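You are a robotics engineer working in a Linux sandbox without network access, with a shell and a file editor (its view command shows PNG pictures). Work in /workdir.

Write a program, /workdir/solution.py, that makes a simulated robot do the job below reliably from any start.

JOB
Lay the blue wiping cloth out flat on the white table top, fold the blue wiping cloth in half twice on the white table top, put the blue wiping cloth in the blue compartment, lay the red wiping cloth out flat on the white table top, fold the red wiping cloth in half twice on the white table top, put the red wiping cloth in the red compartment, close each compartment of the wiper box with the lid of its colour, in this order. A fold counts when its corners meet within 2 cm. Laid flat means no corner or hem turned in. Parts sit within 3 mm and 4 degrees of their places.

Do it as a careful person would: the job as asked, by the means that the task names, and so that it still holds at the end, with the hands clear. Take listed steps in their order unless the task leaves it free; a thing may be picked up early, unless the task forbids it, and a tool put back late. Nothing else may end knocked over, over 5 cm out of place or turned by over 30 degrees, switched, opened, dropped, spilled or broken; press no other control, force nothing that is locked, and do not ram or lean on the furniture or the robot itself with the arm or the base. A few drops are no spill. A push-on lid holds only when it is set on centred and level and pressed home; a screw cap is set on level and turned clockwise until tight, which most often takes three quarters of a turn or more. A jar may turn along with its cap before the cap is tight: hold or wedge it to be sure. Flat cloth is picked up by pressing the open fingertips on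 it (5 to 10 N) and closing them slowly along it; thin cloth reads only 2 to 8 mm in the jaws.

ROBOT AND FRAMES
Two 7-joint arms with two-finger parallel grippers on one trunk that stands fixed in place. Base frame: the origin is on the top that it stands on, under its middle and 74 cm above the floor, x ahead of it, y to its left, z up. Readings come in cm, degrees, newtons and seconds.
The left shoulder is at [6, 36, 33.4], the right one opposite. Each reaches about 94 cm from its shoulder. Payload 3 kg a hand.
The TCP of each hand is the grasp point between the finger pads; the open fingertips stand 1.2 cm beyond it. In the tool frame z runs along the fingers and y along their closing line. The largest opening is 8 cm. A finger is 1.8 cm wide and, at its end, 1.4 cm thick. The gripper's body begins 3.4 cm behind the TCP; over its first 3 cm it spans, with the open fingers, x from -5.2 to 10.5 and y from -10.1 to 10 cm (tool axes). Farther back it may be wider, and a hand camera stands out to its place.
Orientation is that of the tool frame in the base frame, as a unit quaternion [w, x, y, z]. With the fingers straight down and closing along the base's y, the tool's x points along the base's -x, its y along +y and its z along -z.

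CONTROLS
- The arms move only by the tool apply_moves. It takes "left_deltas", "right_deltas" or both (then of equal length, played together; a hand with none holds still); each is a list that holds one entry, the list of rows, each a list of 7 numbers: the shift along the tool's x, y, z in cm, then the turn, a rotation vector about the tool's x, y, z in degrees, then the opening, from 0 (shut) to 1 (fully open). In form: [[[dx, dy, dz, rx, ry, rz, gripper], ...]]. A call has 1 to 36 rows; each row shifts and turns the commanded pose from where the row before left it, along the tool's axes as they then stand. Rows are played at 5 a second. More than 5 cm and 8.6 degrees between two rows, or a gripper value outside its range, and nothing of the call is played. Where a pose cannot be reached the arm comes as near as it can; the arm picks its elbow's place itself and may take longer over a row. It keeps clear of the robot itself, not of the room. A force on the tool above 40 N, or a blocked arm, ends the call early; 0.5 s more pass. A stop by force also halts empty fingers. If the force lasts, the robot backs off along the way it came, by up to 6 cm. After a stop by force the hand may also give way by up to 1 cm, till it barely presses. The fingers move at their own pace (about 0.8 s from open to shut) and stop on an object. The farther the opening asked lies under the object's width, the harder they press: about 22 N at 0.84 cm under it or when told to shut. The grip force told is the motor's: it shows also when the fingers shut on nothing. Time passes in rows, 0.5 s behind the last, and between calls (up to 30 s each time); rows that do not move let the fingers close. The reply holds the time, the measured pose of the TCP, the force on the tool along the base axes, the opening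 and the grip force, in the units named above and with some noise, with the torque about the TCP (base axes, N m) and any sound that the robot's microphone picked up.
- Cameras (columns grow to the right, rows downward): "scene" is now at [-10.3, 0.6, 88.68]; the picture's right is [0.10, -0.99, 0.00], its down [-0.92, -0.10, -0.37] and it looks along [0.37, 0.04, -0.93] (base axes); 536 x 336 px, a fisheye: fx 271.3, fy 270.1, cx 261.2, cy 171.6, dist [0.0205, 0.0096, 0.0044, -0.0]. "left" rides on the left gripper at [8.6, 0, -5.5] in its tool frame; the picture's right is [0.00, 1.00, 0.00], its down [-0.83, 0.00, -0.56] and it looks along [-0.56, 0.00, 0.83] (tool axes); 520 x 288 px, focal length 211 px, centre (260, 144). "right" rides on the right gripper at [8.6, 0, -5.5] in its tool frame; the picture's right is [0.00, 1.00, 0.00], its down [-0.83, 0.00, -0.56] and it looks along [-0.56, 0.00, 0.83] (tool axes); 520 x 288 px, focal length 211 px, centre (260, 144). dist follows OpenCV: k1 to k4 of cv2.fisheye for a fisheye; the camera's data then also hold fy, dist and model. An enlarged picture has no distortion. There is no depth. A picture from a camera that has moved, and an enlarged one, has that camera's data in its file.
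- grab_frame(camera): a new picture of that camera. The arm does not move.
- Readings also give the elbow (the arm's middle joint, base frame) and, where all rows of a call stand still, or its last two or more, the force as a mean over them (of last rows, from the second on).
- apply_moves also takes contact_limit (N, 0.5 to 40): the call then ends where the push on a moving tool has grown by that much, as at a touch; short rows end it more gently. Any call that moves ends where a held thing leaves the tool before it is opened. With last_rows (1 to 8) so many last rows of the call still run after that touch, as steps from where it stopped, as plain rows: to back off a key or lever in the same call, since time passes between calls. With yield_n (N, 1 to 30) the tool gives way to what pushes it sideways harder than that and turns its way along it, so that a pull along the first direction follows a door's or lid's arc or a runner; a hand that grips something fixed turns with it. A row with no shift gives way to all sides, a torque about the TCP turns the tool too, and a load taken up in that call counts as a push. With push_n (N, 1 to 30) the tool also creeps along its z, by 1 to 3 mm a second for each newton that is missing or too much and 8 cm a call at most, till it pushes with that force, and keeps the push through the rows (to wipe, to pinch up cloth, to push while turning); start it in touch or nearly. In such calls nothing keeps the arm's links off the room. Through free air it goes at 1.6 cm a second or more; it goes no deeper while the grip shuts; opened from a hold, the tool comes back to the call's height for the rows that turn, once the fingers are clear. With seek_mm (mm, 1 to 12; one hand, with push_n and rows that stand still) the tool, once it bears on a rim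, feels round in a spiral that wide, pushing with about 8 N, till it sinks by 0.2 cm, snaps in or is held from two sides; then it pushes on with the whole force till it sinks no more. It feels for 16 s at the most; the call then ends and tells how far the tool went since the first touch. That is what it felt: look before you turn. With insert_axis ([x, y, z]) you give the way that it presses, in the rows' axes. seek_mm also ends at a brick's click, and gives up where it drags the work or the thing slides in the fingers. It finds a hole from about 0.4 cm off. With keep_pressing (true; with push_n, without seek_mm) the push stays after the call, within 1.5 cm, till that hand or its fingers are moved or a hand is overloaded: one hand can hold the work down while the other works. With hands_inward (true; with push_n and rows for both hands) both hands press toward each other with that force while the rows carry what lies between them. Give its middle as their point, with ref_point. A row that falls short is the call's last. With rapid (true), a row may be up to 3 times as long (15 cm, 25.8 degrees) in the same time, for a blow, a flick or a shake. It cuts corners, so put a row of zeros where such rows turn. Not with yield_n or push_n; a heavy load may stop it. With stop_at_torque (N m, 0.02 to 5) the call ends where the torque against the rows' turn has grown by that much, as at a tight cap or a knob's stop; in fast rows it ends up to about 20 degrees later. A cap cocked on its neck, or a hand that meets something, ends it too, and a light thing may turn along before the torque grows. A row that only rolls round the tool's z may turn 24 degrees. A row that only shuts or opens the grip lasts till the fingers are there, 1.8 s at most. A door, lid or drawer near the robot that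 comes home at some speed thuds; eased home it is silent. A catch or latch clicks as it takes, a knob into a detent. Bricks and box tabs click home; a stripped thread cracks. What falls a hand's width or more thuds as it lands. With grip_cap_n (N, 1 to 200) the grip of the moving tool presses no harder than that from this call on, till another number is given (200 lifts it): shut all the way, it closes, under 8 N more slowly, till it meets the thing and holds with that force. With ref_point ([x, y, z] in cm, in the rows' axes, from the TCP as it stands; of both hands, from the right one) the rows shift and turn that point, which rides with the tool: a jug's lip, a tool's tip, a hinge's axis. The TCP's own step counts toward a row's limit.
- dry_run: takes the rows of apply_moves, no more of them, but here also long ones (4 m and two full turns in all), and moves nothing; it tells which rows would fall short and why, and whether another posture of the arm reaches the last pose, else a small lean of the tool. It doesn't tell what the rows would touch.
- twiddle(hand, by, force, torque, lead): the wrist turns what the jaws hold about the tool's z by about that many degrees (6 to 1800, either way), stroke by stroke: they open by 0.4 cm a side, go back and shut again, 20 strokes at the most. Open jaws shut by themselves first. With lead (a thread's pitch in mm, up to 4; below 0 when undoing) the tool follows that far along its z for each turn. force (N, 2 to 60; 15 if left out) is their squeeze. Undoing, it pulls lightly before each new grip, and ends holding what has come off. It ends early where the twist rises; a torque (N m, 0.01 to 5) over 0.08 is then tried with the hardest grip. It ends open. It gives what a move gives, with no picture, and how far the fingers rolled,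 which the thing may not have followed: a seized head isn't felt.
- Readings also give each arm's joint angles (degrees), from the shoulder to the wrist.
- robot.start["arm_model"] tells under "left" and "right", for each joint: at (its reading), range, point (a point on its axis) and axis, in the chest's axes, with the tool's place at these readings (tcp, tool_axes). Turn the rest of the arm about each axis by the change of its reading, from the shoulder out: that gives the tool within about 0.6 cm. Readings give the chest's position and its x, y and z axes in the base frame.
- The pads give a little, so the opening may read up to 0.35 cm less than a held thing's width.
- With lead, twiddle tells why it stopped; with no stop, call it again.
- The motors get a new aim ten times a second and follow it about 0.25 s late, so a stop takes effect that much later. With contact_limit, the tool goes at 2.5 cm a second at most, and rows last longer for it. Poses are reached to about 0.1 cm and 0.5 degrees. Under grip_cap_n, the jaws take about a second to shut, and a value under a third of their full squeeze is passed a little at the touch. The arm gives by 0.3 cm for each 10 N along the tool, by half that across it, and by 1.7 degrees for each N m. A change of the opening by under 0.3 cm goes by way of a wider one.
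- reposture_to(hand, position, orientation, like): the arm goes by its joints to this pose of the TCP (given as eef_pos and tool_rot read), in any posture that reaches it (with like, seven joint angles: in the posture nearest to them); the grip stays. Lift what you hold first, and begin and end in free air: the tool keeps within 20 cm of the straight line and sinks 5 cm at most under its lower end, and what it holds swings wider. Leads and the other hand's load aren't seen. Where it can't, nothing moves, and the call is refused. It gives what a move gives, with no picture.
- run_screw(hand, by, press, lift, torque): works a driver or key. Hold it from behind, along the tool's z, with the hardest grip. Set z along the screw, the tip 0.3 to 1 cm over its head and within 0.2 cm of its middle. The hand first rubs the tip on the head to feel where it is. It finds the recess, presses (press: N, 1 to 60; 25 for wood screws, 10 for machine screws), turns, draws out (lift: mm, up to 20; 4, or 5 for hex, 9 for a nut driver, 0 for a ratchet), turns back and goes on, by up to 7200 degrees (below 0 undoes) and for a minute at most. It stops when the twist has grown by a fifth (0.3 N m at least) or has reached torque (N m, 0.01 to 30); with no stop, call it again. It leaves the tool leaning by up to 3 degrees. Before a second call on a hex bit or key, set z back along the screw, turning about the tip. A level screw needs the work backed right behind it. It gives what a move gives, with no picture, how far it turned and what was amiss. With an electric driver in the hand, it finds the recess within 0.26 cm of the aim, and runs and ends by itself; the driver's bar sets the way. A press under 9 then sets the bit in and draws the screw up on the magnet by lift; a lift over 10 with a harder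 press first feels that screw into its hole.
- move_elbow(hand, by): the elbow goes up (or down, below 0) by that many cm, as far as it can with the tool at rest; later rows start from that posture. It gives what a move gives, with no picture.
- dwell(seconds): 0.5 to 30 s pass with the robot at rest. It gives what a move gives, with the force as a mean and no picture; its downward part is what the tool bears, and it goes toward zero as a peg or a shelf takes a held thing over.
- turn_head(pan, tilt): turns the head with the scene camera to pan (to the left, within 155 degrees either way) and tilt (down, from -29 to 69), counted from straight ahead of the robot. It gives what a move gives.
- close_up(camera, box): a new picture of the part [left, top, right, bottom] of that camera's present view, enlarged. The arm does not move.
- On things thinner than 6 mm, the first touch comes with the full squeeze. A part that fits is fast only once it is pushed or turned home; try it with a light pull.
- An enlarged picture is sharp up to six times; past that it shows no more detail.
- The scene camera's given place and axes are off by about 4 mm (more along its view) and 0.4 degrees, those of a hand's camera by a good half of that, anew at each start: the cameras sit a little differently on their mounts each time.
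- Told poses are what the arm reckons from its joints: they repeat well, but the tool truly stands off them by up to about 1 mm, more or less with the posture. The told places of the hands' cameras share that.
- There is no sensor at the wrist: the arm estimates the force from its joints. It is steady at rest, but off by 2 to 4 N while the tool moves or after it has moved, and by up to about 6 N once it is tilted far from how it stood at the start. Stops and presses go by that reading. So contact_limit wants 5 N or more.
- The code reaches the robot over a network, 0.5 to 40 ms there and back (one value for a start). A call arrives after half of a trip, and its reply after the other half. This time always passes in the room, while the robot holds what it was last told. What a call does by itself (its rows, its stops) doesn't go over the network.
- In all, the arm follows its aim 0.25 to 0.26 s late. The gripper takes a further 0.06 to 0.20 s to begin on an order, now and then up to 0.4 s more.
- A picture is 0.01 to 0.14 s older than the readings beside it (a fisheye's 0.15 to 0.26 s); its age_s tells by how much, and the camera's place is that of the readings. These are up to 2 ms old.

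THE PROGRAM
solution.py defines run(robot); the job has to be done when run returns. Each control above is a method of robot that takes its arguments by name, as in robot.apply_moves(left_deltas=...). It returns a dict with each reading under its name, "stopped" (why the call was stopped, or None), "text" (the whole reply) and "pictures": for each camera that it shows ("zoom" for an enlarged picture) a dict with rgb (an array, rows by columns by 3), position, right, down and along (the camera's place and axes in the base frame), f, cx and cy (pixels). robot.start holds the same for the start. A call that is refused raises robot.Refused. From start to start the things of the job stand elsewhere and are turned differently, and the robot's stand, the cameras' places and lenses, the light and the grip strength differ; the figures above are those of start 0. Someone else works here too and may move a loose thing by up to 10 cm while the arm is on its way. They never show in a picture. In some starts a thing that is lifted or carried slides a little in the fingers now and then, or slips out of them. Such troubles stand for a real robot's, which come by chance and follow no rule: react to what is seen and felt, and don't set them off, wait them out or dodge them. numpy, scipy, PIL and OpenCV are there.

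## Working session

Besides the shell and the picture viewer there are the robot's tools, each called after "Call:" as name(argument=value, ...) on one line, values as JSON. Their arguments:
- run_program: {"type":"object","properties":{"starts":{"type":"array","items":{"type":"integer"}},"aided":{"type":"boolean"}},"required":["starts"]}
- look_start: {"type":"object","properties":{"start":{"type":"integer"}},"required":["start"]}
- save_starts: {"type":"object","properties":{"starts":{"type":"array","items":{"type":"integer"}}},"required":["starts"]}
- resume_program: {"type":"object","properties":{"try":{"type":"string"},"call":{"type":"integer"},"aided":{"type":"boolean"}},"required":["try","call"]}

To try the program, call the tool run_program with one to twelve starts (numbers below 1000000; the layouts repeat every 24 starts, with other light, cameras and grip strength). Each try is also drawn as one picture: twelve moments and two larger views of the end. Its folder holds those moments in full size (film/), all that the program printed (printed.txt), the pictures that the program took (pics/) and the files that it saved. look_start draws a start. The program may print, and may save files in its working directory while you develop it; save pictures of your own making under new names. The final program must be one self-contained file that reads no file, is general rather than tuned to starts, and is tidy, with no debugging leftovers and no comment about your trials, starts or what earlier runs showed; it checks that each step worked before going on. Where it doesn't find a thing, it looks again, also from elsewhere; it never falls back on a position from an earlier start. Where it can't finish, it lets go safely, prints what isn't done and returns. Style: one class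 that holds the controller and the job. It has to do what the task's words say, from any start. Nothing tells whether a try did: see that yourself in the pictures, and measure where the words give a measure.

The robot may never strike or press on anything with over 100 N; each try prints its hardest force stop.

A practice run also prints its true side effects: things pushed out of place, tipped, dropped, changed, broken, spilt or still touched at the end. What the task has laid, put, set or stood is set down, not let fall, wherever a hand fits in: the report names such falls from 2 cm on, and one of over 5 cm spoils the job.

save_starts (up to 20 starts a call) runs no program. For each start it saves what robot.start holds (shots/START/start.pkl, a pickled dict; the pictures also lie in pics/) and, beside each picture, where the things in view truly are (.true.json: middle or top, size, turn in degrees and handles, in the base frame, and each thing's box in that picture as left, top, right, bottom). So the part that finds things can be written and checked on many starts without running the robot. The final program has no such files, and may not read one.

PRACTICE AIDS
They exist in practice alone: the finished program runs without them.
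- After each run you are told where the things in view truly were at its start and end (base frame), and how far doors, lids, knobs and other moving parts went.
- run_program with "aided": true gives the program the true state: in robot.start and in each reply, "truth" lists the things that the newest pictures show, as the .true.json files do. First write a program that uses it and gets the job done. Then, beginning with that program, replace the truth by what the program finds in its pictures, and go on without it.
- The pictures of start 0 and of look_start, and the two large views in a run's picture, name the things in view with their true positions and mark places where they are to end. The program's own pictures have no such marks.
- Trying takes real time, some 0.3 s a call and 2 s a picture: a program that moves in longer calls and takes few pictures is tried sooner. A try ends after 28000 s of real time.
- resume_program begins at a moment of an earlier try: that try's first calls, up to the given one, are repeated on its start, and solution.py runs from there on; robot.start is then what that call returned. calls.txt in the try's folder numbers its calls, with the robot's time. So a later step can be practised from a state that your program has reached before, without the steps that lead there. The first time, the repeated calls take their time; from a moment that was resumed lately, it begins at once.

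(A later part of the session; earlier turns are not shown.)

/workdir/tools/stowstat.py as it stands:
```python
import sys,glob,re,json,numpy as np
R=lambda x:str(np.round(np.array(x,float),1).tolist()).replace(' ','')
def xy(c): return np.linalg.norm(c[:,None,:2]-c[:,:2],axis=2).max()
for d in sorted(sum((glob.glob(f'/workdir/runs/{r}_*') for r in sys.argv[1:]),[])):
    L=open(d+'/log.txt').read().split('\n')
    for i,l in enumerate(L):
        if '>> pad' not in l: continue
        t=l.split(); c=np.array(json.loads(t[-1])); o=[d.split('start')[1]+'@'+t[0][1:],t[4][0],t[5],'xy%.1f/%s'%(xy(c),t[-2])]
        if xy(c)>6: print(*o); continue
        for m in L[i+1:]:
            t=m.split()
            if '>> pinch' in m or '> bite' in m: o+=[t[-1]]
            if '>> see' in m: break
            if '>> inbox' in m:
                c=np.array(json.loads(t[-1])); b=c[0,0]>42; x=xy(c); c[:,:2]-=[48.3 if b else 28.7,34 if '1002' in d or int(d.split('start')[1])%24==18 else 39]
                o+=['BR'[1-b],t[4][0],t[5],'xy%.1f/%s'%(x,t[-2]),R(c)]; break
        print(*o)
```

Call:
run_program(starts=[3000,3001,3002,3003,3004,3005,3006,3007,3008,3009,3010,3011], aided=true)

```text
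start 3000: the program ran to its end; ended at 403 s after 197 calls; force stops 2, the hardest at 40 N; side effects: none; picture: runs/082_start3000/film.png
truly, at the start (base frame, cm): blue wiping cloth middle [46.9, -17.3, 1.9], its own corners [[46.6, -18.4, 0.1], [41.3, -10.5, 3.7], [46.6, -20.6, 1.6], [55.2, -24.3, 0.1]], 28% lying open; white table top top [19.5, 11.0, 0.0], turned 90.0 degrees; blue compartment top [48.3, 39.0, 0.4], turned 90.0 degrees; red wiping cloth middle [22.7, -24.1, 1.6], its own corners [[20.0, -35.4, 0.1], [25.0, -26.3, 0.1], [32.9, -14.7, 0.9], [12.3, -24.8, 0.1]], 31% lying open; red compartment top [28.7, 39.0, 0.4], turned 90.0 degrees; blue lid middle [23.8, 61.9, 1.8], turned -89.0 degrees; red lid middle [47.0, 64.1, 1.8], turned 88.0 degrees; wiper box middle [38.5, 39.0, 2.5], turned 90.0 degrees
truly, at the end (base frame, cm): blue wiping cloth middle [47.6, 39.1, 1.0], its own corners [[52.9, 30.6, 0.8], [54.4, 31.1, 1.1], [54.5, 31.9, 0.8], [52.4, 32.8, 1.1]], 26% lying open; white table top top [19.5, 11.0, 0.0], turned 90.0 degrees; blue compartment top [48.3, 39.0, 0.4], turned 90.0 degrees; red wiping cloth middle [31.8, 0.6, 0.8], its own corners [[30.8, -14.0, 0.1], [39.9, -10.7, 0.1], [41.1, 15.6, 0.1], [31.4, 10.9, 0.1]], 51% lying open; red compartment top [28.7, 39.0, 0.4], turned 90.0 degrees; blue lid middle [23.8, 61.9, 1.8], turned -89.0 degrees; red lid middle [47.0, 64.1, 1.8], turned 88.0 degrees; wiper box middle [38.5, 39.0, 2.5], turned 90.0 degrees

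start 3001: the program ran to its end; ended at 401 s after 210 calls; force stops 5, the hardest at 40 N; side effects: wiper red is still touched; picture: runs/082_start3001/film.png
truly, at the start (base frame, cm): blue wiping cloth middle [51.4, -15.1, 1.9], its own corners [[49.3, -16.6, 0.1], [44.0, -8.6, 3.9], [46.9, -15.2, 5.4], [61.8, -17.9, 0.1]], 24% lying open; white table top top [19.5, 11.0, 0.0], turned 90.0 degrees; blue compartment top [48.3, 39.0, 0.4], turned 90.0 degrees; red wiping cloth middle [23.0, -21.0, 1.5], its own corners [[28.2, -31.5, 0.1], [26.8, -21.5, 0.1], [27.2, -8.1, 0.1], [13.8, -19.2, 0.1]], 33% lying open; red compartment top [28.7, 39.0, 0.4], turned 90.0 degrees; blue lid middle [25.6, 62.5, 1.8], turned 88.0 degrees; red lid middle [50.5, 64.1, 1.8], turned 90.0 degrees; wiper box middle [38.5, 39.0, 2.5], turned 90.0 degrees
truly, at the end (base frame, cm): blue wiping cloth middle [48.4, 39.3, 0.9], its own corners [[55.4, 32.1, 0.8], [55.3, 31.9, 1.2], [54.0, 31.0, 0.8], [54.6, 33.1, 1.5]], 26% lying open; white table top top [19.5, 11.0, 0.0], turned 90.0 degrees; blue compartment top [48.3, 39.0, 0.4], turned 90.0 degrees; red wiping cloth middle [42.0, 0.3, 0.4], its own corners [[55.6, -6.1, 0.3], [36.7, 14.5, 0.1], [36.2, 14.4, 0.2], [55.6, -5.7, 0.9]], 46% lying open; red compartment top [28.7, 39.0, 0.4], turned 90.0 degrees; blue lid middle [25.6, 62.5, 1.8], turned 88.0 degrees; red lid middle [50.5, 64.1, 1.8], turned 90.0 degrees; wiper box middle [38.5, 39.0, 2.5], turned 90.0 degrees

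start 3002: the program ran to its end; ended at 402 s after 177 calls; force stops 0; side effects: wiper blue is still touched; picture: runs/082_start3002/film.png
truly, at the start (base frame, cm): blue wiping cloth middle [49.1, -14.5, 1.8], its own corners [[47.6, -16.9, 0.1], [41.6, -11.1, 3.1], [47.3, -19.9, 2.8], [58.6, -18.5, 0.1]], 23% lying open; white table top top [19.5, 11.0, 0.0], turned 90.0 degrees; blue compartment top [48.3, 39.0, 0.4], turned 90.0 degrees; red wiping cloth middle [25.4, -19.7, 1.7], its own corners [[23.8, -28.5, 0.1], [27.9, -21.3, 0.1], [33.6, -8.3, 0.1], [16.9, -22.9, 0.1]], 29% lying open; red compartment top [28.7, 39.0, 0.4], turned 90.0 degrees; blue lid middle [22.4, 62.9, 1.8], turned -64.0 degrees; red lid middle [49.1, 63.2, 1.8], turned 92.0 degrees
truly, at the end (base frame, cm): blue wiping cloth middle [42.0, -2.2, 0.4], its own corners [[55.8, -8.0, 0.1], [36.4, 11.5, 0.1], [36.3, 11.8, 0.8], [55.6, -7.8, 0.9]], 45% lying open; white table top top [19.5, 11.0, 0.0], turned 90.0 degrees; blue compartment top [48.3, 39.0, 0.4], turned 90.0 degrees; red wiping cloth middle [46.1, -46.1, 1.9], its own corners [[44.2, -48.6, 0.1], [47.0, -43.7, 0.1], [55.4, -48.4, 0.1], [44.4, -49.8, 1.5]], 20% lying open; red compartment top [28.7, 39.0, 0.4], turned 90.0 degrees; red lid middle [49.1, 63.2, 1.8], turned 92.0 degrees; wiper box middle [38.5, 39.0, 2.5], turned 90.0 degrees

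start 3003: the program ran to its end; ended at 405 s after 212 calls; force stops 0; side effects: wiper red is still touched; picture: runs/082_start3003/film.png
truly, at the start (base frame, cm): blue wiping cloth middle [48.5, -15.3, 1.8], its own corners [[47.1, -16.9, 0.1], [41.3, -9.3, 3.0], [44.9, -18.1, 5.2], [58.4, -21.1, 0.1]], 25% lying open; white table top top [19.5, 11.0, 0.0], turned 90.0 degrees; blue compartment top [48.3, 39.0, 0.4], turned 90.0 degrees; red wiping cloth middle [22.5, -16.7, 1.5], its own corners [[23.2, -27.4, 0.1], [26.2, -18.1, 0.1], [31.3, -6.5, 0.1], [14.7, -11.4, 0.1]], 32% lying open; red compartment top [28.7, 39.0, 0.4], turned 90.0 degrees; blue lid middle [14.7, 65.6, 1.8], turned 129.0 degrees; red lid middle [48.7, 61.6, 1.8], turned 94.0 degrees
truly, at the end (base frame, cm): blue wiping cloth middle [48.8, 40.2, 0.9], its own corners [[54.9, 31.9, 0.5], [56.0, 33.6, 0.7], [56.1, 33.7, 0.5], [55.1, 33.3, 1.0]], 26% lying open; white table top top [19.5, 11.0, 0.0], turned 90.0 degrees; blue compartment top [48.3, 39.0, 0.4], turned 90.0 degrees; red wiping cloth middle [38.4, -3.2, 0.4], its own corners [[51.5, -17.2, 0.4], [52.0, 9.0, 0.4], [29.6, 10.8, 0.1], [30.3, -6.2, 0.7]], 74% lying open; red compartment top [28.7, 39.0, 0.4], turned 90.0 degrees; blue lid middle [14.7, 65.6, 1.8], turned 129.0 degrees; red lid middle [48.7, 61.6, 1.8], turned 94.0 degrees; wiper box middle [38.5, 39.0, 2.5], turned 90.0 degrees

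start 3004: the program ran to its end; ended at 402 s after 209 calls; force stops 0; side effects: none; picture: runs/082_start3004/film.png
truly, at the start (base frame, cm): blue wiping cloth middle [47.4, -18.1, 1.9], its own corners [[46.9, -18.7, 0.1], [42.6, -7.7, 0.1], [44.3, -19.0, 5.0], [56.2, -20.0, 0.1]], 26% lying open; white table top top [19.5, 11.0, 0.0], turned 90.0 degrees; blue compartment top [48.3, 39.0, 0.4], turned 90.0 degrees; red wiping cloth middle [23.4, -16.2, 1.4], its own corners [[23.9, -26.2, 0.1], [26.6, -17.5, 0.1], [29.5, -3.4, 0.1], [12.9, -19.6, 0.1]], 32% lying open; red compartment top [28.7, 39.0, 0.4], turned 90.0 degrees; blue lid middle [15.4, 62.7, 1.8], turned 20.0 degrees; red lid middle [43.3, 73.7, 1.8], turned -37.0 degrees
truly, at the end (base frame, cm): blue wiping cloth middle [47.8, 39.8, 0.9], its own corners [[54.3, 32.6, 0.7], [54.2, 32.2, 1.7], [52.7, 31.2, 1.9], [53.7, 32.8, 2.0]], 27% lying open; white table top top [19.5, 11.0, 0.0], turned 90.0 degrees; blue compartment top [48.3, 39.0, 0.4], turned 90.0 degrees; red wiping cloth middle [49.8, -44.5, 2.2], its own corners [[49.9, -47.7, 0.1], [53.8, -33.9, 0.3], [61.4, -46.8, 0.1], [46.7, -47.9, 1.5]], 25% lying open; red compartment top [28.7, 39.0, 0.4], turned 90.0 degrees; blue lid middle [15.4, 62.7, 1.8], turned 20.0 degrees; red lid middle [43.3, 73.7, 1.8], turned -37.0 degrees; wiper box middle [38.5, 39.0, 2.5], turned 90.0 degrees

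start 3005: the program ran to its end; ended at 402 s after 201 calls; force stops 7, the hardest at 40 N; side effects: wiper blue is still touched; picture: runs/082_start3005/film.png
truly, at the start (base frame, cm): blue wiping cloth middle [50.5, -17.9, 1.8], its own corners [[48.8, -20.2, 0.1], [44.2, -11.9, 3.0], [48.5, -23.0, 1.6], [57.5, -23.9, 0.1]], 25% lying open; white table top top [19.5, 11.0, 0.0], turned 90.0 degrees; blue compartment top [48.3, 39.0, 0.4], turned 90.0 degrees; red wiping cloth middle [19.1, -20.8, 1.6], its own corners [[22.1, -32.5, 0.4], [21.9, -22.6, 0.1], [26.1, -8.3, 0.1], [9.3, -20.6, 0.1]], 32% lying open; red compartment top [28.7, 39.0, 0.4], turned 90.0 degrees; blue lid middle [17.1, 61.6, 1.8], turned 88.0 degrees; red lid middle [49.9, 61.5, 1.8], turned -95.0 degrees
truly, at the end (base frame, cm): blue wiping cloth middle [48.8, 28.1, 4.1], its own corners [[56.0, 24.9, 1.4], [55.9, 22.5, 0.2], [54.0, 20.8, 0.1], [55.2, 22.6, 0.1]], 22% lying open; white table top top [19.5, 11.0, 0.0], turned 90.0 degrees; red wiping cloth middle [46.7, -45.2, 1.9], its own corners [[46.8, -46.6, 0.1], [50.0, -43.6, 0.1], [55.5, -47.0, 0.1], [42.8, -41.5, 0.1]], 21% lying open; red compartment top [28.7, 39.0, 0.4], turned 90.0 degrees; blue lid middle [17.1, 61.6, 1.8], turned 88.0 degrees; red lid middle [49.9, 61.5, 1.8], turned -95.0 degrees; wiper box middle [38.5, 39.0, 2.5], turned 90.0 degrees

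start 3006: the program ran to its end; ended at 403 s after 206 calls; force stops 3, the hardest at 40 N; side effects: none; picture: runs/082_start3006/film.png
truly, at the start (base frame, cm): blue wiping cloth middle [49.0, -28.7, 1.8], its own corners [[47.3, -29.2, 0.1], [47.6, -16.2, 0.1], [45.3, -31.6, 4.7], [56.8, -34.7, 0.1]], 30% lying open; white table top top [19.5, 11.0, 0.0], turned 90.0 degrees; blue compartment top [48.3, 39.0, 0.4], turned 90.0 degrees; red wiping cloth middle [26.1, -18.3, 1.4], its own corners [[24.0, -28.7, 0.1], [28.4, -20.6, 0.1], [35.6, -7.5, 0.1], [16.6, -20.6, 0.2]], 31% lying open; red compartment top [28.7, 39.0, 0.4], turned 90.0 degrees; blue lid middle [24.6, 59.6, 1.8], turned 90.0 degrees; red lid middle [47.2, 62.6, 1.8], turned 76.0 degrees; wiper box middle [38.5, 39.0, 2.5], turned 90.0 degrees
truly, at the end (base frame, cm): blue wiping cloth middle [47.9, 39.9, 0.9], its own corners [[54.4, 32.4, 1.3], [54.5, 32.7, 0.5], [54.5, 33.0, 1.6], [54.1, 32.3, 1.5]], 25% lying open; white table top top [19.5, 11.0, 0.0], turned 90.0 degrees; blue compartment top [48.3, 39.0, 0.4], turned 90.0 degrees; red wiping cloth middle [41.7, 1.2, 0.2], its own corners [[57.4, -12.1, 0.1], [28.1, -13.8, 0.9], [26.3, 14.7, 0.1], [55.0, 16.8, 0.2]], 97% lying open; red compartment top [28.7, 39.0, 0.4], turned 90.0 degrees; blue lid middle [24.6, 59.6, 1.8], turned 90.0 degrees; red lid middle [47.2, 62.6, 1.8], turned 76.0 degrees; wiper box middle [38.5, 39.0, 2.5], turned 90.0 degrees

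start 3007: the program ran to its end; ended at 405 s after 198 calls; force stops 2, the hardest at 40 N; side effects: none; picture: runs/082_start3007/film.png
truly, at the start (base frame, cm): blue wiping cloth middle [48.4, -18.8, 1.7], its own corners [[48.5, -18.3, 0.1], [43.3, -11.8, 2.5], [46.1, -21.9, 3.9], [55.1, -26.7, 0.1]], 23% lying open; white table top top [19.5, 11.0, 0.0], turned 90.0 degrees; blue compartment top [48.3, 39.0, 0.4], turned 90.0 degrees; red wiping cloth middle [25.3, -14.1, 1.6], its own corners [[24.2, -23.5, 0.1], [27.6, -15.6, 0.1], [33.2, -4.1, 1.4], [15.5, -16.0, 0.3]], 24% lying open; red compartment top [28.7, 39.0, 0.4], turned 90.0 degrees; blue lid middle [17.5, 63.5, 1.8], turned -13.0 degrees; red lid middle [49.3, 62.2, 1.8], turned 87.0 degrees
truly, at the end (base frame, cm): blue wiping cloth middle [48.4, 38.1, 0.9], its own corners [[55.7, 30.5, 0.8], [55.6, 30.3, 0.9], [53.8, 30.0, 0.8], [55.3, 33.3, 1.1]], 27% lying open; white table top top [19.5, 11.0, 0.0], turned 90.0 degrees; blue compartment top [48.3, 39.0, 0.4], turned 90.0 degrees; red wiping cloth middle [38.0, 0.5, 0.5], its own corners [[57.2, -8.3, 0.3], [28.3, -14.5, 0.8], [26.3, 13.9, 1.6], [40.2, 15.2, 0.2]], 73% lying open; red compartment top [28.7, 39.0, 0.4], turned 90.0 degrees; blue lid middle [17.5, 63.5, 1.8], turned -13.0 degrees; red lid middle [49.3, 62.2, 1.8], turned 87.0 degrees

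start 3008: the program ran to its end; ended at 402 s after 197 calls; force stops 6, the hardest at 40 N; side effects: none; picture: runs/082_start3008/film.png
truly, at the start (base frame, cm): blue wiping cloth middle [49.4, -22.5, 1.5], its own corners [[49.0, -22.1, 0.1], [46.5, -12.0, 0.1], [44.6, -23.9, 4.0], [59.6, -23.0, 0.1]], 26% lying open; white table top top [19.5, 11.0, 0.0], turned 90.0 degrees; blue compartment top [48.3, 39.0, 0.4], turned 90.0 degrees; red wiping cloth middle [23.2, -16.6, 1.7], its own corners [[28.0, -29.3, 2.1], [27.5, -17.7, 0.1], [28.5, -4.0, 0.1], [15.4, -14.8, 0.1]], 32% lying open; red compartment top [28.7, 39.0, 0.4], turned 90.0 degrees; blue lid middle [18.6, 61.5, 1.8], turned 81.0 degrees; red lid middle [43.3, 61.5, 1.8], turned 79.0 degrees
truly, at the end (base frame, cm): blue wiping cloth middle [48.0, 40.2, 1.0], its own corners [[54.7, 33.6, 0.5], [54.7, 33.7, 0.6], [54.5, 32.0, 1.3], [55.0, 33.7, 1.2]], 26% lying open; white table top top [19.5, 11.0, 0.0], turned 90.0 degrees; blue compartment top [48.3, 39.0, 0.4], turned 90.0 degrees; red wiping cloth middle [45.6, -46.4, 2.0], its own corners [[45.1, -50.4, 0.1], [47.8, -44.3, 0.5], [53.9, -51.0, 0.1], [47.0, -43.0, 0.1]], 22% lying open; red compartment top [28.7, 39.0, 0.4], turned 90.0 degrees; blue lid middle [18.6, 61.5, 1.8], turned 81.0 degrees; red lid middle [43.3, 61.5, 1.8], turned 79.0 degrees; wiper box middle [38.5, 39.0, 2.5], turned 90.0 degrees

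start 3009: the program ran to its end; ended at 405 s after 209 calls; force stops 0; side effects: wiper red is still touched; picture: runs/082_start3009/film.png
truly, at the start (base frame, cm): blue wiping cloth middle [50.2, -26.1, 1.7], its own corners [[49.1, -26.0, 0.1], [43.7, -20.5, 2.9], [46.5, -29.9, 2.8], [58.8, -31.2, 0.1]], 26% lying open; white table top top [19.5, 11.0, 0.0], turned 90.0 degrees; blue compartment top [48.3, 39.0, 0.4], turned 90.0 degrees; red wiping cloth middle [21.7, -18.7, 1.4], its own corners [[21.9, -28.8, 0.1], [24.4, -20.3, 0.1], [27.8, -5.5, 0.1], [11.5, -22.4, 0.1]], 33% lying open; red compartment top [28.7, 39.0, 0.4], turned 90.0 degrees; blue lid middle [18.3, 61.2, 1.8], turned 174.0 degrees; red lid middle [42.7, 61.8, 1.8], turned 80.0 degrees
truly, at the end (base frame, cm): white table top top [19.5, 11.0, 0.0], turned 90.0 degrees; red wiping cloth middle [42.4, -1.1, 0.4], its own corners [[57.8, -7.0, 0.3], [37.2, 13.6, 0.3], [36.7, 14.2, 0.1], [57.4, -6.6, 0.1]], 50% lying open; red lid middle [42.7, 61.8, 1.8], turned 80.0 degrees; wiper box middle [38.5, 39.0, 2.5], turned 90.0 degrees

start 3010: the program ran to its end; ended at 401 s after 212 calls; force stops 2, the hardest at 40 N; side effects: wiper red is still touched; picture: runs/082_start3010/film.png
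truly, at the start (base frame, cm): blue wiping cloth middle [51.0, -21.4, 1.7], its own corners [[49.7, -22.0, 0.1], [44.6, -13.9, 3.7], [49.7, -25.8, 2.6], [61.0, -27.6, 0.1]], 25% lying open; white table top top [19.5, 11.0, 0.0], turned 90.0 degrees; blue compartment top [48.3, 39.0, 0.4], turned 90.0 degrees; red wiping cloth middle [28.6, -22.0, 1.6], its own corners [[27.8, -31.8, 0.1], [30.9, -23.8, 0.1], [37.0, -11.1, 1.1], [18.5, -24.8, 0.1]], 29% lying open; red compartment top [28.7, 39.0, 0.4], turned 90.0 degrees; blue lid middle [19.6, 62.1, 1.8], turned -173.0 degrees; red lid middle [47.6, 71.6, 1.8], turned -130.0 degrees
truly, at the end (base frame, cm): blue wiping cloth middle [49.4, 39.6, 0.9], its own corners [[56.9, 33.3, 0.6], [57.0, 32.9, 0.8], [56.9, 32.6, 1.0], [56.8, 34.1, 1.4]], 26% lying open; white table top top [19.5, 11.0, 0.0], turned 90.0 degrees; blue compartment top [48.3, 39.0, 0.4], turned 90.0 degrees; red wiping cloth middle [43.2, -0.6, 0.4], its own corners [[56.4, -4.7, 0.1], [39.9, 12.4, 0.1], [39.6, 12.9, 0.3], [56.1, -4.2, 0.4]], 42% lying open; red compartment top [28.7, 39.0, 0.4], turned 90.0 degrees; red lid middle [47.6, 71.6, 1.8], turned -130.0 degrees; wiper box middle [38.5, 39.0, 2.5], turned 90.0 degrees

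start 3011: the program ran to its end; ended at 400 s after 202 calls; force stops 0; side effects: wiper red is still touched; picture: runs/082_start3011/film.png
truly, at the start (base frame, cm): blue wiping cloth middle [50.4, -24.5, 1.9], its own corners [[49.1, -24.5, 0.1], [44.8, -18.0, 3.4], [50.9, -26.9, 2.5], [59.6, -29.6, 0.1]], 27% lying open; white table top top [19.5, 11.0, 0.0], turned 90.0 degrees; blue compartment top [48.3, 39.0, 0.4], turned 90.0 degrees; red wiping cloth middle [20.3, -21.5, 1.7], its own corners [[17.7, -31.0, 0.1], [22.4, -22.8, 0.1], [28.7, -10.1, 0.2], [12.5, -25.1, 0.1]], 29% lying open; red compartment top [28.7, 39.0, 0.4], turned 90.0 degrees; blue lid middle [23.3, 62.2, 1.8], turned -101.0 degrees; red lid middle [47.6, 62.0, 1.8], turned 0.0 degrees; wiper box middle [38.5, 39.0, 2.5], turned 90.0 degrees
truly, at the end (base frame, cm): blue wiping cloth middle [48.3, 40.1, 0.8], its own corners [[55.6, 33.4, 0.5], [55.4, 33.0, 0.6], [55.0, 32.3, 0.9], [55.3, 34.0, 1.1]], 26% lying open; white table top top [19.5, 11.0, 0.0], turned 90.0 degrees; blue compartment top [48.3, 39.0, 0.4], turned 90.0 degrees; red wiping cloth middle [36.1, -0.5, 0.5], its own corners [[31.8, -19.1, 0.3], [26.7, 7.3, 0.1], [33.1, 18.2, 0.8], [54.5, -0.9, 0.1]], 74% lying open; red compartment top [28.7, 39.0, 0.4], turned 90.0 degrees; red lid middle [47.6, 62.0, 1.8], turned 0.0 degrees; wiper box middle [38.5, 39.0, 2.5], turned 90.0 degrees
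```

```bash
cd /workdir; python3 tools/hang.py 2 082 | cut -c1-220; python3 tools/sm.py 082 | cut -c1-230
```

```text
082_3006@115 6.8/1.7 0.38 0.46 in [1.7,1.5,2.0,2.0] y [1.7,1.0,0.8,1.0] xy 1.0 x [0.5,0.3,-0.5,-0.2] y [0.2,-0.0,-0.0,-0.1] z [0.8,0.6,0.1,0.4]
082_3000@107 6.8/2.4 0.4 0.42 in [2.1,1.2,1.7,1.1] y [0.5,-0.1,0.1,0.1] xy 1.1 x [-0.0,0.5,-0.5,0.1] y [-0.2,-0.2,0.2,0.2] z [1.4,0.4,0.1,0.4]
082_3011@90 6.8/1.7 0.37 0.47 in [2.1,1.0,1.7,1.5] y [1.5,1.2,1.4,1.3] xy 1.3 x [-0.1,0.8,-0.5,-0.2] y [-0.1,-0.3,0.2,0.1] z [0.6,0.4,0.1,0.3]
082_3010@92 6.8/1.7 0.37 0.41 in [3.0,1.1,1.9,1.4] y [1.7,0.9,0.8,1.0] xy 1.3 x [-0.5,0.8,-0.2,-0.0] y [0.4,-0.2,-0.1,-0.0] z [0.8,0.5,0.2,0.4]
082_3009@90 6.8/2.4 0.45 0.38 in [1.7,1.6,2.3,1.3] y [1.0,0.9,-1.1,0.1] xy 1.3 x [0.2,-0.0,-0.5,0.5] y [0.1,-0.1,0.4,-0.5] z [0.4,0.3,0.1,0.3]
082_3007@107 6.8/1.7 0.68 1.17 in [2.4,-0.1,1.3,1.4] y [1.2,-0.1,1.2,1.2] xy 2.2 x [-1.2,0.8,0.2,0.3] y [-0.1,-1.0,0.6,0.5] z [0.7,0.5,0.3,0.5]
082_3003@88 6.8/2.4 0.38 0.4 in [2.2,0.9,2.3,2.4] y [1.3,0.7,2.1,2.0] xy 2.4 x [0.5,1.1,-0.8,-0.7] y [-0.5,-0.7,0.7,0.5] z [0.8,0.1,0.1,0.2]
082_3008@154 6.8/1.7 0.29 0.45 in [0.4,2.0,1.8,1.8] y [0.8,1.5,1.1,1.6] xy 2.5 x [1.6,0.2,-0.8,-0.8] y [-0.3,0.2,0.0,0.2] z [0.3,0.7,0.1,0.3]
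082_3001@86 6.8/2.4 0.4 0.4 in [1.6,-0.2,1.7,1.6] y [0.4,-0.2,1.7,1.6] xy 2.7 x [-0.0,1.5,-0.9,-0.5] y [-0.3,-0.9,0.6,0.6] z [1.0,0.1,0.5,0.7]
082_3005@131 6.8/1.7 0.35 0.42 in [2.1,1.6,1.8,0.1] y [1.5,1.3,1.0,-0.1] xy 2.8 x [-0.6,-0.3,-0.4,1.4] y [0.7,0.7,-0.1,-1.3] z [1.3,0.2,0.1,0.1]
082_3004@167 6.8/1.7 0.39 0.39 in [1.6,0.1,1.9,1.5] y [0.8,-0.5,1.2,0.7] xy 2.9 x [0.1,1.5,-1.0,-0.7] y [0.0,-1.0,0.4,0.6] z [1.7,0.9,0.3,0.8]
3000: 25 r 47 l 42 r clr 42 !force59 !force60 H 05:F6.8 H 06:F1.1 cor0.6(0.7) fold1 H 07:S0.9/0.5(0.9) fold2_6.8_2.4 H[.42,.42] 08:P2.0/0.2(1.5) PADT(1.5) l BOXT(2.6)@290 19 r 29 l 30 H 49
3001: 23 r 33 l 61 r clr 61 H 05:F0.8 cor1.2(0.6) fold1 H 06:S0.6/0.4(0.9) fold2_6.8_2.4 H[.40,.40] 07:P0.7/0.8(2.8) PADT(2.8) l BOXT(2.3)@251 22 r 32 l 49 !force165 !force167 !force169 !force170 !force171 H 13:F1.1 cor0.6(0.3) fo
3002: 21 r clr 21 r 27 l 40 H 36 r 33 l 45 H 08:F2.0 st 09:F1.8 !left138 H 10:F1.0 cor1.1(0.8) fold1 H 11:S0.9/0.4(0.9) fold2_6.8_2.4
3003: 24 r clr 24 r 28 l 62 H 05:F1.0 cor0.4(0.1) fold1 H 06:S0.8/0.5(0.6) fold2_6.8_2.4 H[.36,.40] 07:P0.8/0.3(2.4) PADT(2.4) l BOXT(2.2)@236 21 r 20 l 18 r 37 l 34 !left193 H 78
3004: 25 H 49 r clr 50 Hx 52 H 05:F2.1 st 06:F1.3 cor0.7(0.1) fold1 07:F1.3 cor0.8(0.1) fold1 08:F1.3 cor0.8(0.1) fold1 09:F1.3 st 10:F1.3 r 44 l 47 H 13:F1.0 cor0.5(0.4) fold1 H 14:S0.7/0.4(0.6) fold2_6.8_1.7 H[.39,.42] 15:P0.4/0
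3005: 23 r 41 l 50 r clr 50 H 51 !force75 !force76 !force77 !force78 !force79 H 70 !force100 !force101 H 07:F0.8 cor0.9(0.9) fold1 H 08:S0.8/0.3(1.0) fold2_6.8_1.7 H[.35,.96] 09:P0.6/0.7(3.1) PADT(3.1) 11:P0.6/0.7(3.1) PADT(3.1) l
3006: 28 r 37 l 41 r clr 41 !reach58 H 61 !force80 !force81 !force82 H 06:F0.9 cor0.4(0.3) fold1 H 07:S1.1/0.5(2.3) fold2_6.8_1.7 H[.38,.46] 08:P0.6/0.4(1.2) PADT(1.2) l BOXT(1.1)@307 21 r 23 l 59 H
3007: 22 r 29 l 46 r clr 48 !force56 !force58 H 05:F2.7 H 06:F0.9 cor0.7(0.1) fold1 H 07:S0.6/0.3(0.7) fold2_6.8_1.7 H[.70,1.20] 08:P1.4/0.5(2.2) PADT(2.2) l BOXF(3.6)@298 19 r 32 l 38 H 69
3008: 24 r 35 lx l 34 r clr 34 !force67 !force68 r 38 l 45 H 07:F4.3 H 08:F1.5 st 09:F1.2 cor0.8(0.1) fold1 !force140 !force141 !force142 !force143 H 10:S0.6/0.3(0.5) fold2_6.8_1.7 H[.29,.45] 11:P0.7/1.0(2.5) PADT(2.5) l BOXT(1.8)
3009: 25 r 31 l 62 r clr 63 H 05:F0.7 cor0.4(0.1) fold1 H 06:S1.1/0.5(2.5) fold2_6.8_2.4 H[.45,.38] 07:P1.1/0.2(1.4) PADT(1.4) l BOXT(1.9)@251 20 r 26 l 43 H 13:F2.4 H 14:F1.1 cor0.2(0.1) fold1 H
3010: 24 r 34 40 r clr 40 H 62 H 06:F0.7 cor0.6(0.1) fold1 H 07:S0.8/0.4(0.5) fold2_6.8_1.7 H[.37,.41] 08:P0.4/0.2(1.4) PADT(1.4) l BOXT(1.6)@259 19 r 36 l 51 !force171 !force173 H 14:F1.1 cor0.7(0.1) fold1 H 15:S0.7/0.6(0.7) fold
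3011: 25 r 35 l 03:P0.9/6.2(36.8) r clr 04:P1.0/6.2(37.0) H 05:F0.9 cor0.6(0.1) fold1 H 06:S0.9/0.3(0.4) fold2_6.8_1.7 !left103 H 07:P0.6/0.4(1.3) PADT(1.3) l BOXT(1.7)@242 20 !left143 r 21 l 27 H 56 H 14:F13.8
```

```bash
cd /workdir && for n in 3001 3004 3005 3007 3008 3003 3006 3000; do echo $n; grep -E "> shut|> line" runs/082_start$n/log.txt | tail -6 | cut -d']' -f2- | sed 's/ side.*//; s/ > shut//; s/ drawn//' | tr '\n' ';' ; echo; done; python3 - <<'E'
import cv2,glob,numpy as np
L=[]
for n in (3001,3004,3005,3007,3008,3003,3006,3000):
    im=cv2.imread(f'/workdir/runs/082_start{n}/shots.png')[:210,:225*5]
    im=np.hstack([im[30:190,225*k+(20 if k<2 else 62):225*k+(205 if k<2 else 163)] for k in range(5)])[::-1].copy(); cv2.putText(im,str(n),(3,14),0,.5,(0,0,255),2); L.append(im)
o=np.vstack([np.hstack(L[i:i+2]) for i in range(0,8,2)]); cv2.imwrite('/workdir/view/s.png',cv2.resize(o,None,fx=1.35,fy=1.35,interpolation=cv2.INTER_CUBIC))
E
```

```text
3001
 > line 0.37; > line 0.02; > line -0.22; > line -0.15; g6.8 6.83 6.73 [0.6,0.6,-0.9,-0.9]; g2.4 2.34 6.73 [0.7,0.7,-0.8,-1.0];
3004
 > line -0.04; > line 0.02; g6.8 6.63 6.73 [0.6,0.5,-0.7,-0.8]; g1.7 1.61 6.73 [1.0,0.9,-1.0,-1.0]; g1.7 1.51 1.61 [3.1,3.0,-3.3,-3.4]; up 0.39 0.42 [3.0,2.8,-3.9,-4.0];
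3005
 > line 0.15; > line -0.07; g6.8 6.75 6.66 [0.7,0.6,-0.8,-0.8]; g1.7 1.73 5.86 [1.1,1.0,-1.2,-1.3]; g1.7 1.76 1.6 [2.9,2.9,-3.2,-2.9]; up 0.35 0.96 [3.3,3.3,-2.6,-2.1];
3007
 > line -0.00; > line -0.04; g6.8 7.12 7.02 [0.4,0.4,-0.5,-0.6]; g1.7 1.64 6.76 [0.6,0.7,-0.9,-0.9]; g1.7 1.66 1.64 [2.9,3.0,-3.1,-3.3]; up 0.7 1.2 [2.6,2.6,-3.2,-3.3];
3008
 > line -0.08; > line -0.07; g6.8 6.72 6.73 [0.6,0.5,-0.7,-0.6]; g1.7 1.71 6.73 [0.8,0.7,-0.8,-0.7]; g1.7 1.69 1.62 [2.9,3.0,-3.3,-3.3]; up 0.29 0.45 [2.4,3.0,-3.6,-3.5];
3003
 > line 0.05; > line 0.04; g6.8 6.72 6.72 [0.6,0.6,-0.7,-0.7]; g2.4 2.35 6.72 [0.8,1.0,-0.8,-0.8]; g2.4 2.37 2.37 [2.6,2.6,-2.9,-2.9]; up 0.36 0.4 [3.6,3.3,-3.1,-3.1];
3006
 > line 0.02; > line -0.07; g6.8 6.73 6.75 [0.4,0.5,-0.4,-0.5]; g1.7 1.58 6.73 [0.7,0.9,-1.0,-0.9]; g1.7 1.94 1.67 [2.9,3.0,-3.0,-3.1]; up 0.38 0.46 [3.2,3.2,-3.5,-3.5];
3000
 > line 0.02; > line -0.00; g6.8 6.83 6.75 [0.6,0.6,-0.7,-0.8]; g2.4 2.45 6.78 [0.7,0.8,-0.9,-0.9]; g2.4 2.45 2.27 [2.8,2.8,-2.8,-2.9]; up 0.42 0.42 [3.6,3.5,-2.9,-3.0];
```

View /workdir/view/s.png

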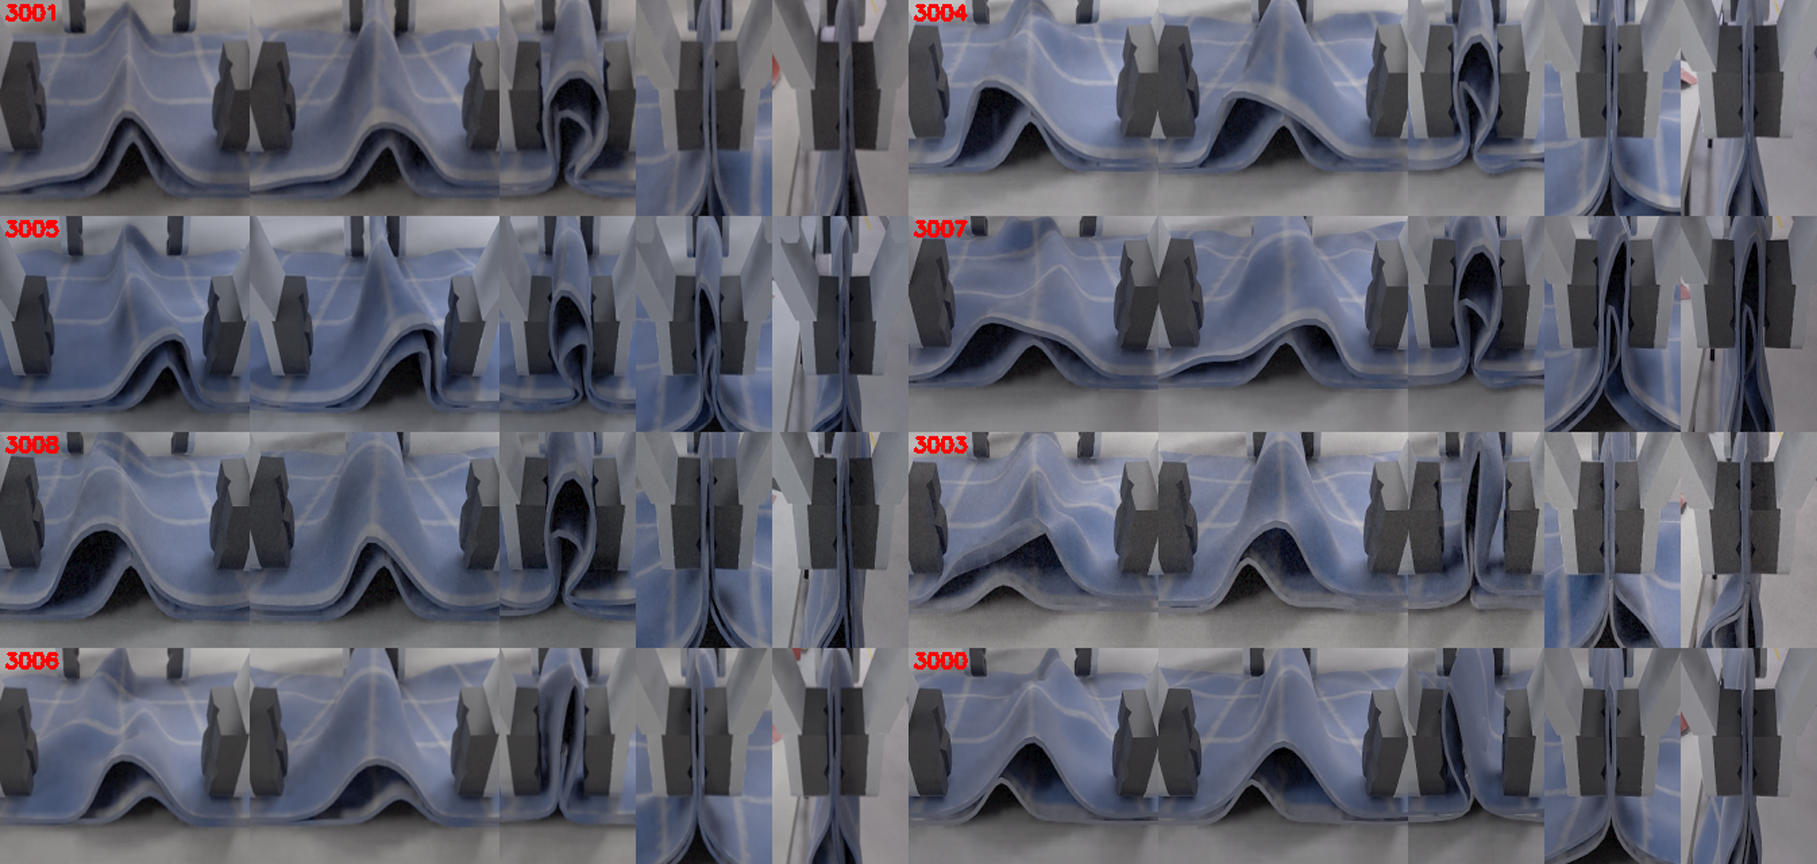

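```bash
cd /workdir && python3 tools/stowstat.py 082 | cut -c1-200; python3 - <<'E'
import cv2,glob,numpy as np
L=[]
ns=(3000,3006,3009,3010,3011,3007,3001)
for k in ('pad','box'):
    L.append(np.hstack([cv2.resize(cv2.imread(sorted(glob.glob(f'/workdir/runs/082_start{n}/v*_{k}*.png'))[0]),(240,240)) for n in ns]))
cv2.imwrite('/workdir/view/s.png',np.vstack(L))
E
```

```text
3000@134 T [7.3,7.6,7.1,7.1] xy1.1/1.5 6.2 w0.25 B T [8.9,10.2] xy2.6/2.6 [[4.6,-8.4,0.8],[6.1,-7.9,1.1],[6.2,-7.1,0.8],[4.1,-6.2,1.1]]
3001@113 T [7.4,7.3,8.1,7.8] xy2.7/2.8 6.2 w0.36 B T [8.3,9.0] xy2.2/2.3 [[7.1,-6.9,0.8],[7.0,-7.1,1.2],[5.7,-8.0,0.8],[6.3,-5.9,1.5]]
3003@115 T [7.4,7.4,7.2,7.4] xy2.4/2.4 6.2 w0.38 B T [8.4,9.6] xy2.2/2.2 [[6.6,-7.1,0.5],[7.7,-5.4,0.7],[7.8,-5.3,0.5],[6.8,-5.7,1.0]]
3004@194 T [7.5,7.4,8.1,7.7] xy2.9/2.9 6.2 w0.39
3005@158 T [7.0,7.8,8.5,6.9] xy2.8/3.1 6.2
3005@177 T [7.0,7.7,8.5,6.9] xy2.8/3.1 6.2 w0.19
3006@142 T [7.5,7.6,7.2,7.1] xy1.0/1.2 6.2 w0.34 B T [8.1,9.5] xy0.8/1.1 [[6.1,-6.6,1.3],[6.2,-6.3,0.5],[6.2,-6.0,1.6],[5.8,-6.7,1.5]]
3007@134 T [6.5,7.3,8.5,7.9] xy2.2/2.2 6.2 w0.23 B F [9.7,8.7] xy3.6/3.6 [[7.4,-8.5,0.8],[7.3,-8.7,0.9],[5.5,-9.0,0.8],[7.0,-5.7,1.1]]
3008@181 T [7.6,7.3,7.8,7.1] xy2.5/2.5 6.2 w0.66 B T [8.1,9.1] xy1.8/1.8 [[6.4,-5.4,0.5],[6.4,-5.3,0.6],[6.2,-7.0,1.3],[6.7,-5.3,1.2]]
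3009@117 T [7.4,7.7,7.3,7.2] xy1.3/1.4 6.2 w0.22 B T [7.7,8.2] xy1.9/1.9 [[5.6,-8.5,0.5],[6.7,-7.0,0.5],[6.3,-7.9,0.8],[6.1,-8.1,0.8]]
3010@119 T [7.4,7.4,7.8,7.3] xy1.3/1.4 6.2 w0.54 B T [8.2,9.4] xy1.5/1.6 [[8.6,-5.7,0.6],[8.7,-6.1,0.8],[8.6,-6.4,1.0],[8.5,-4.9,1.4]]
3011@117 T [7.5,7.3,7.3,7.2] xy1.3/1.3 6.2 w0.37 B T [8.2,9.4] xy1.7/1.7 [[7.3,-5.6,0.5],[7.1,-6.0,0.6],[6.7,-6.7,0.9],[7.0,-5.0,1.1]]
```

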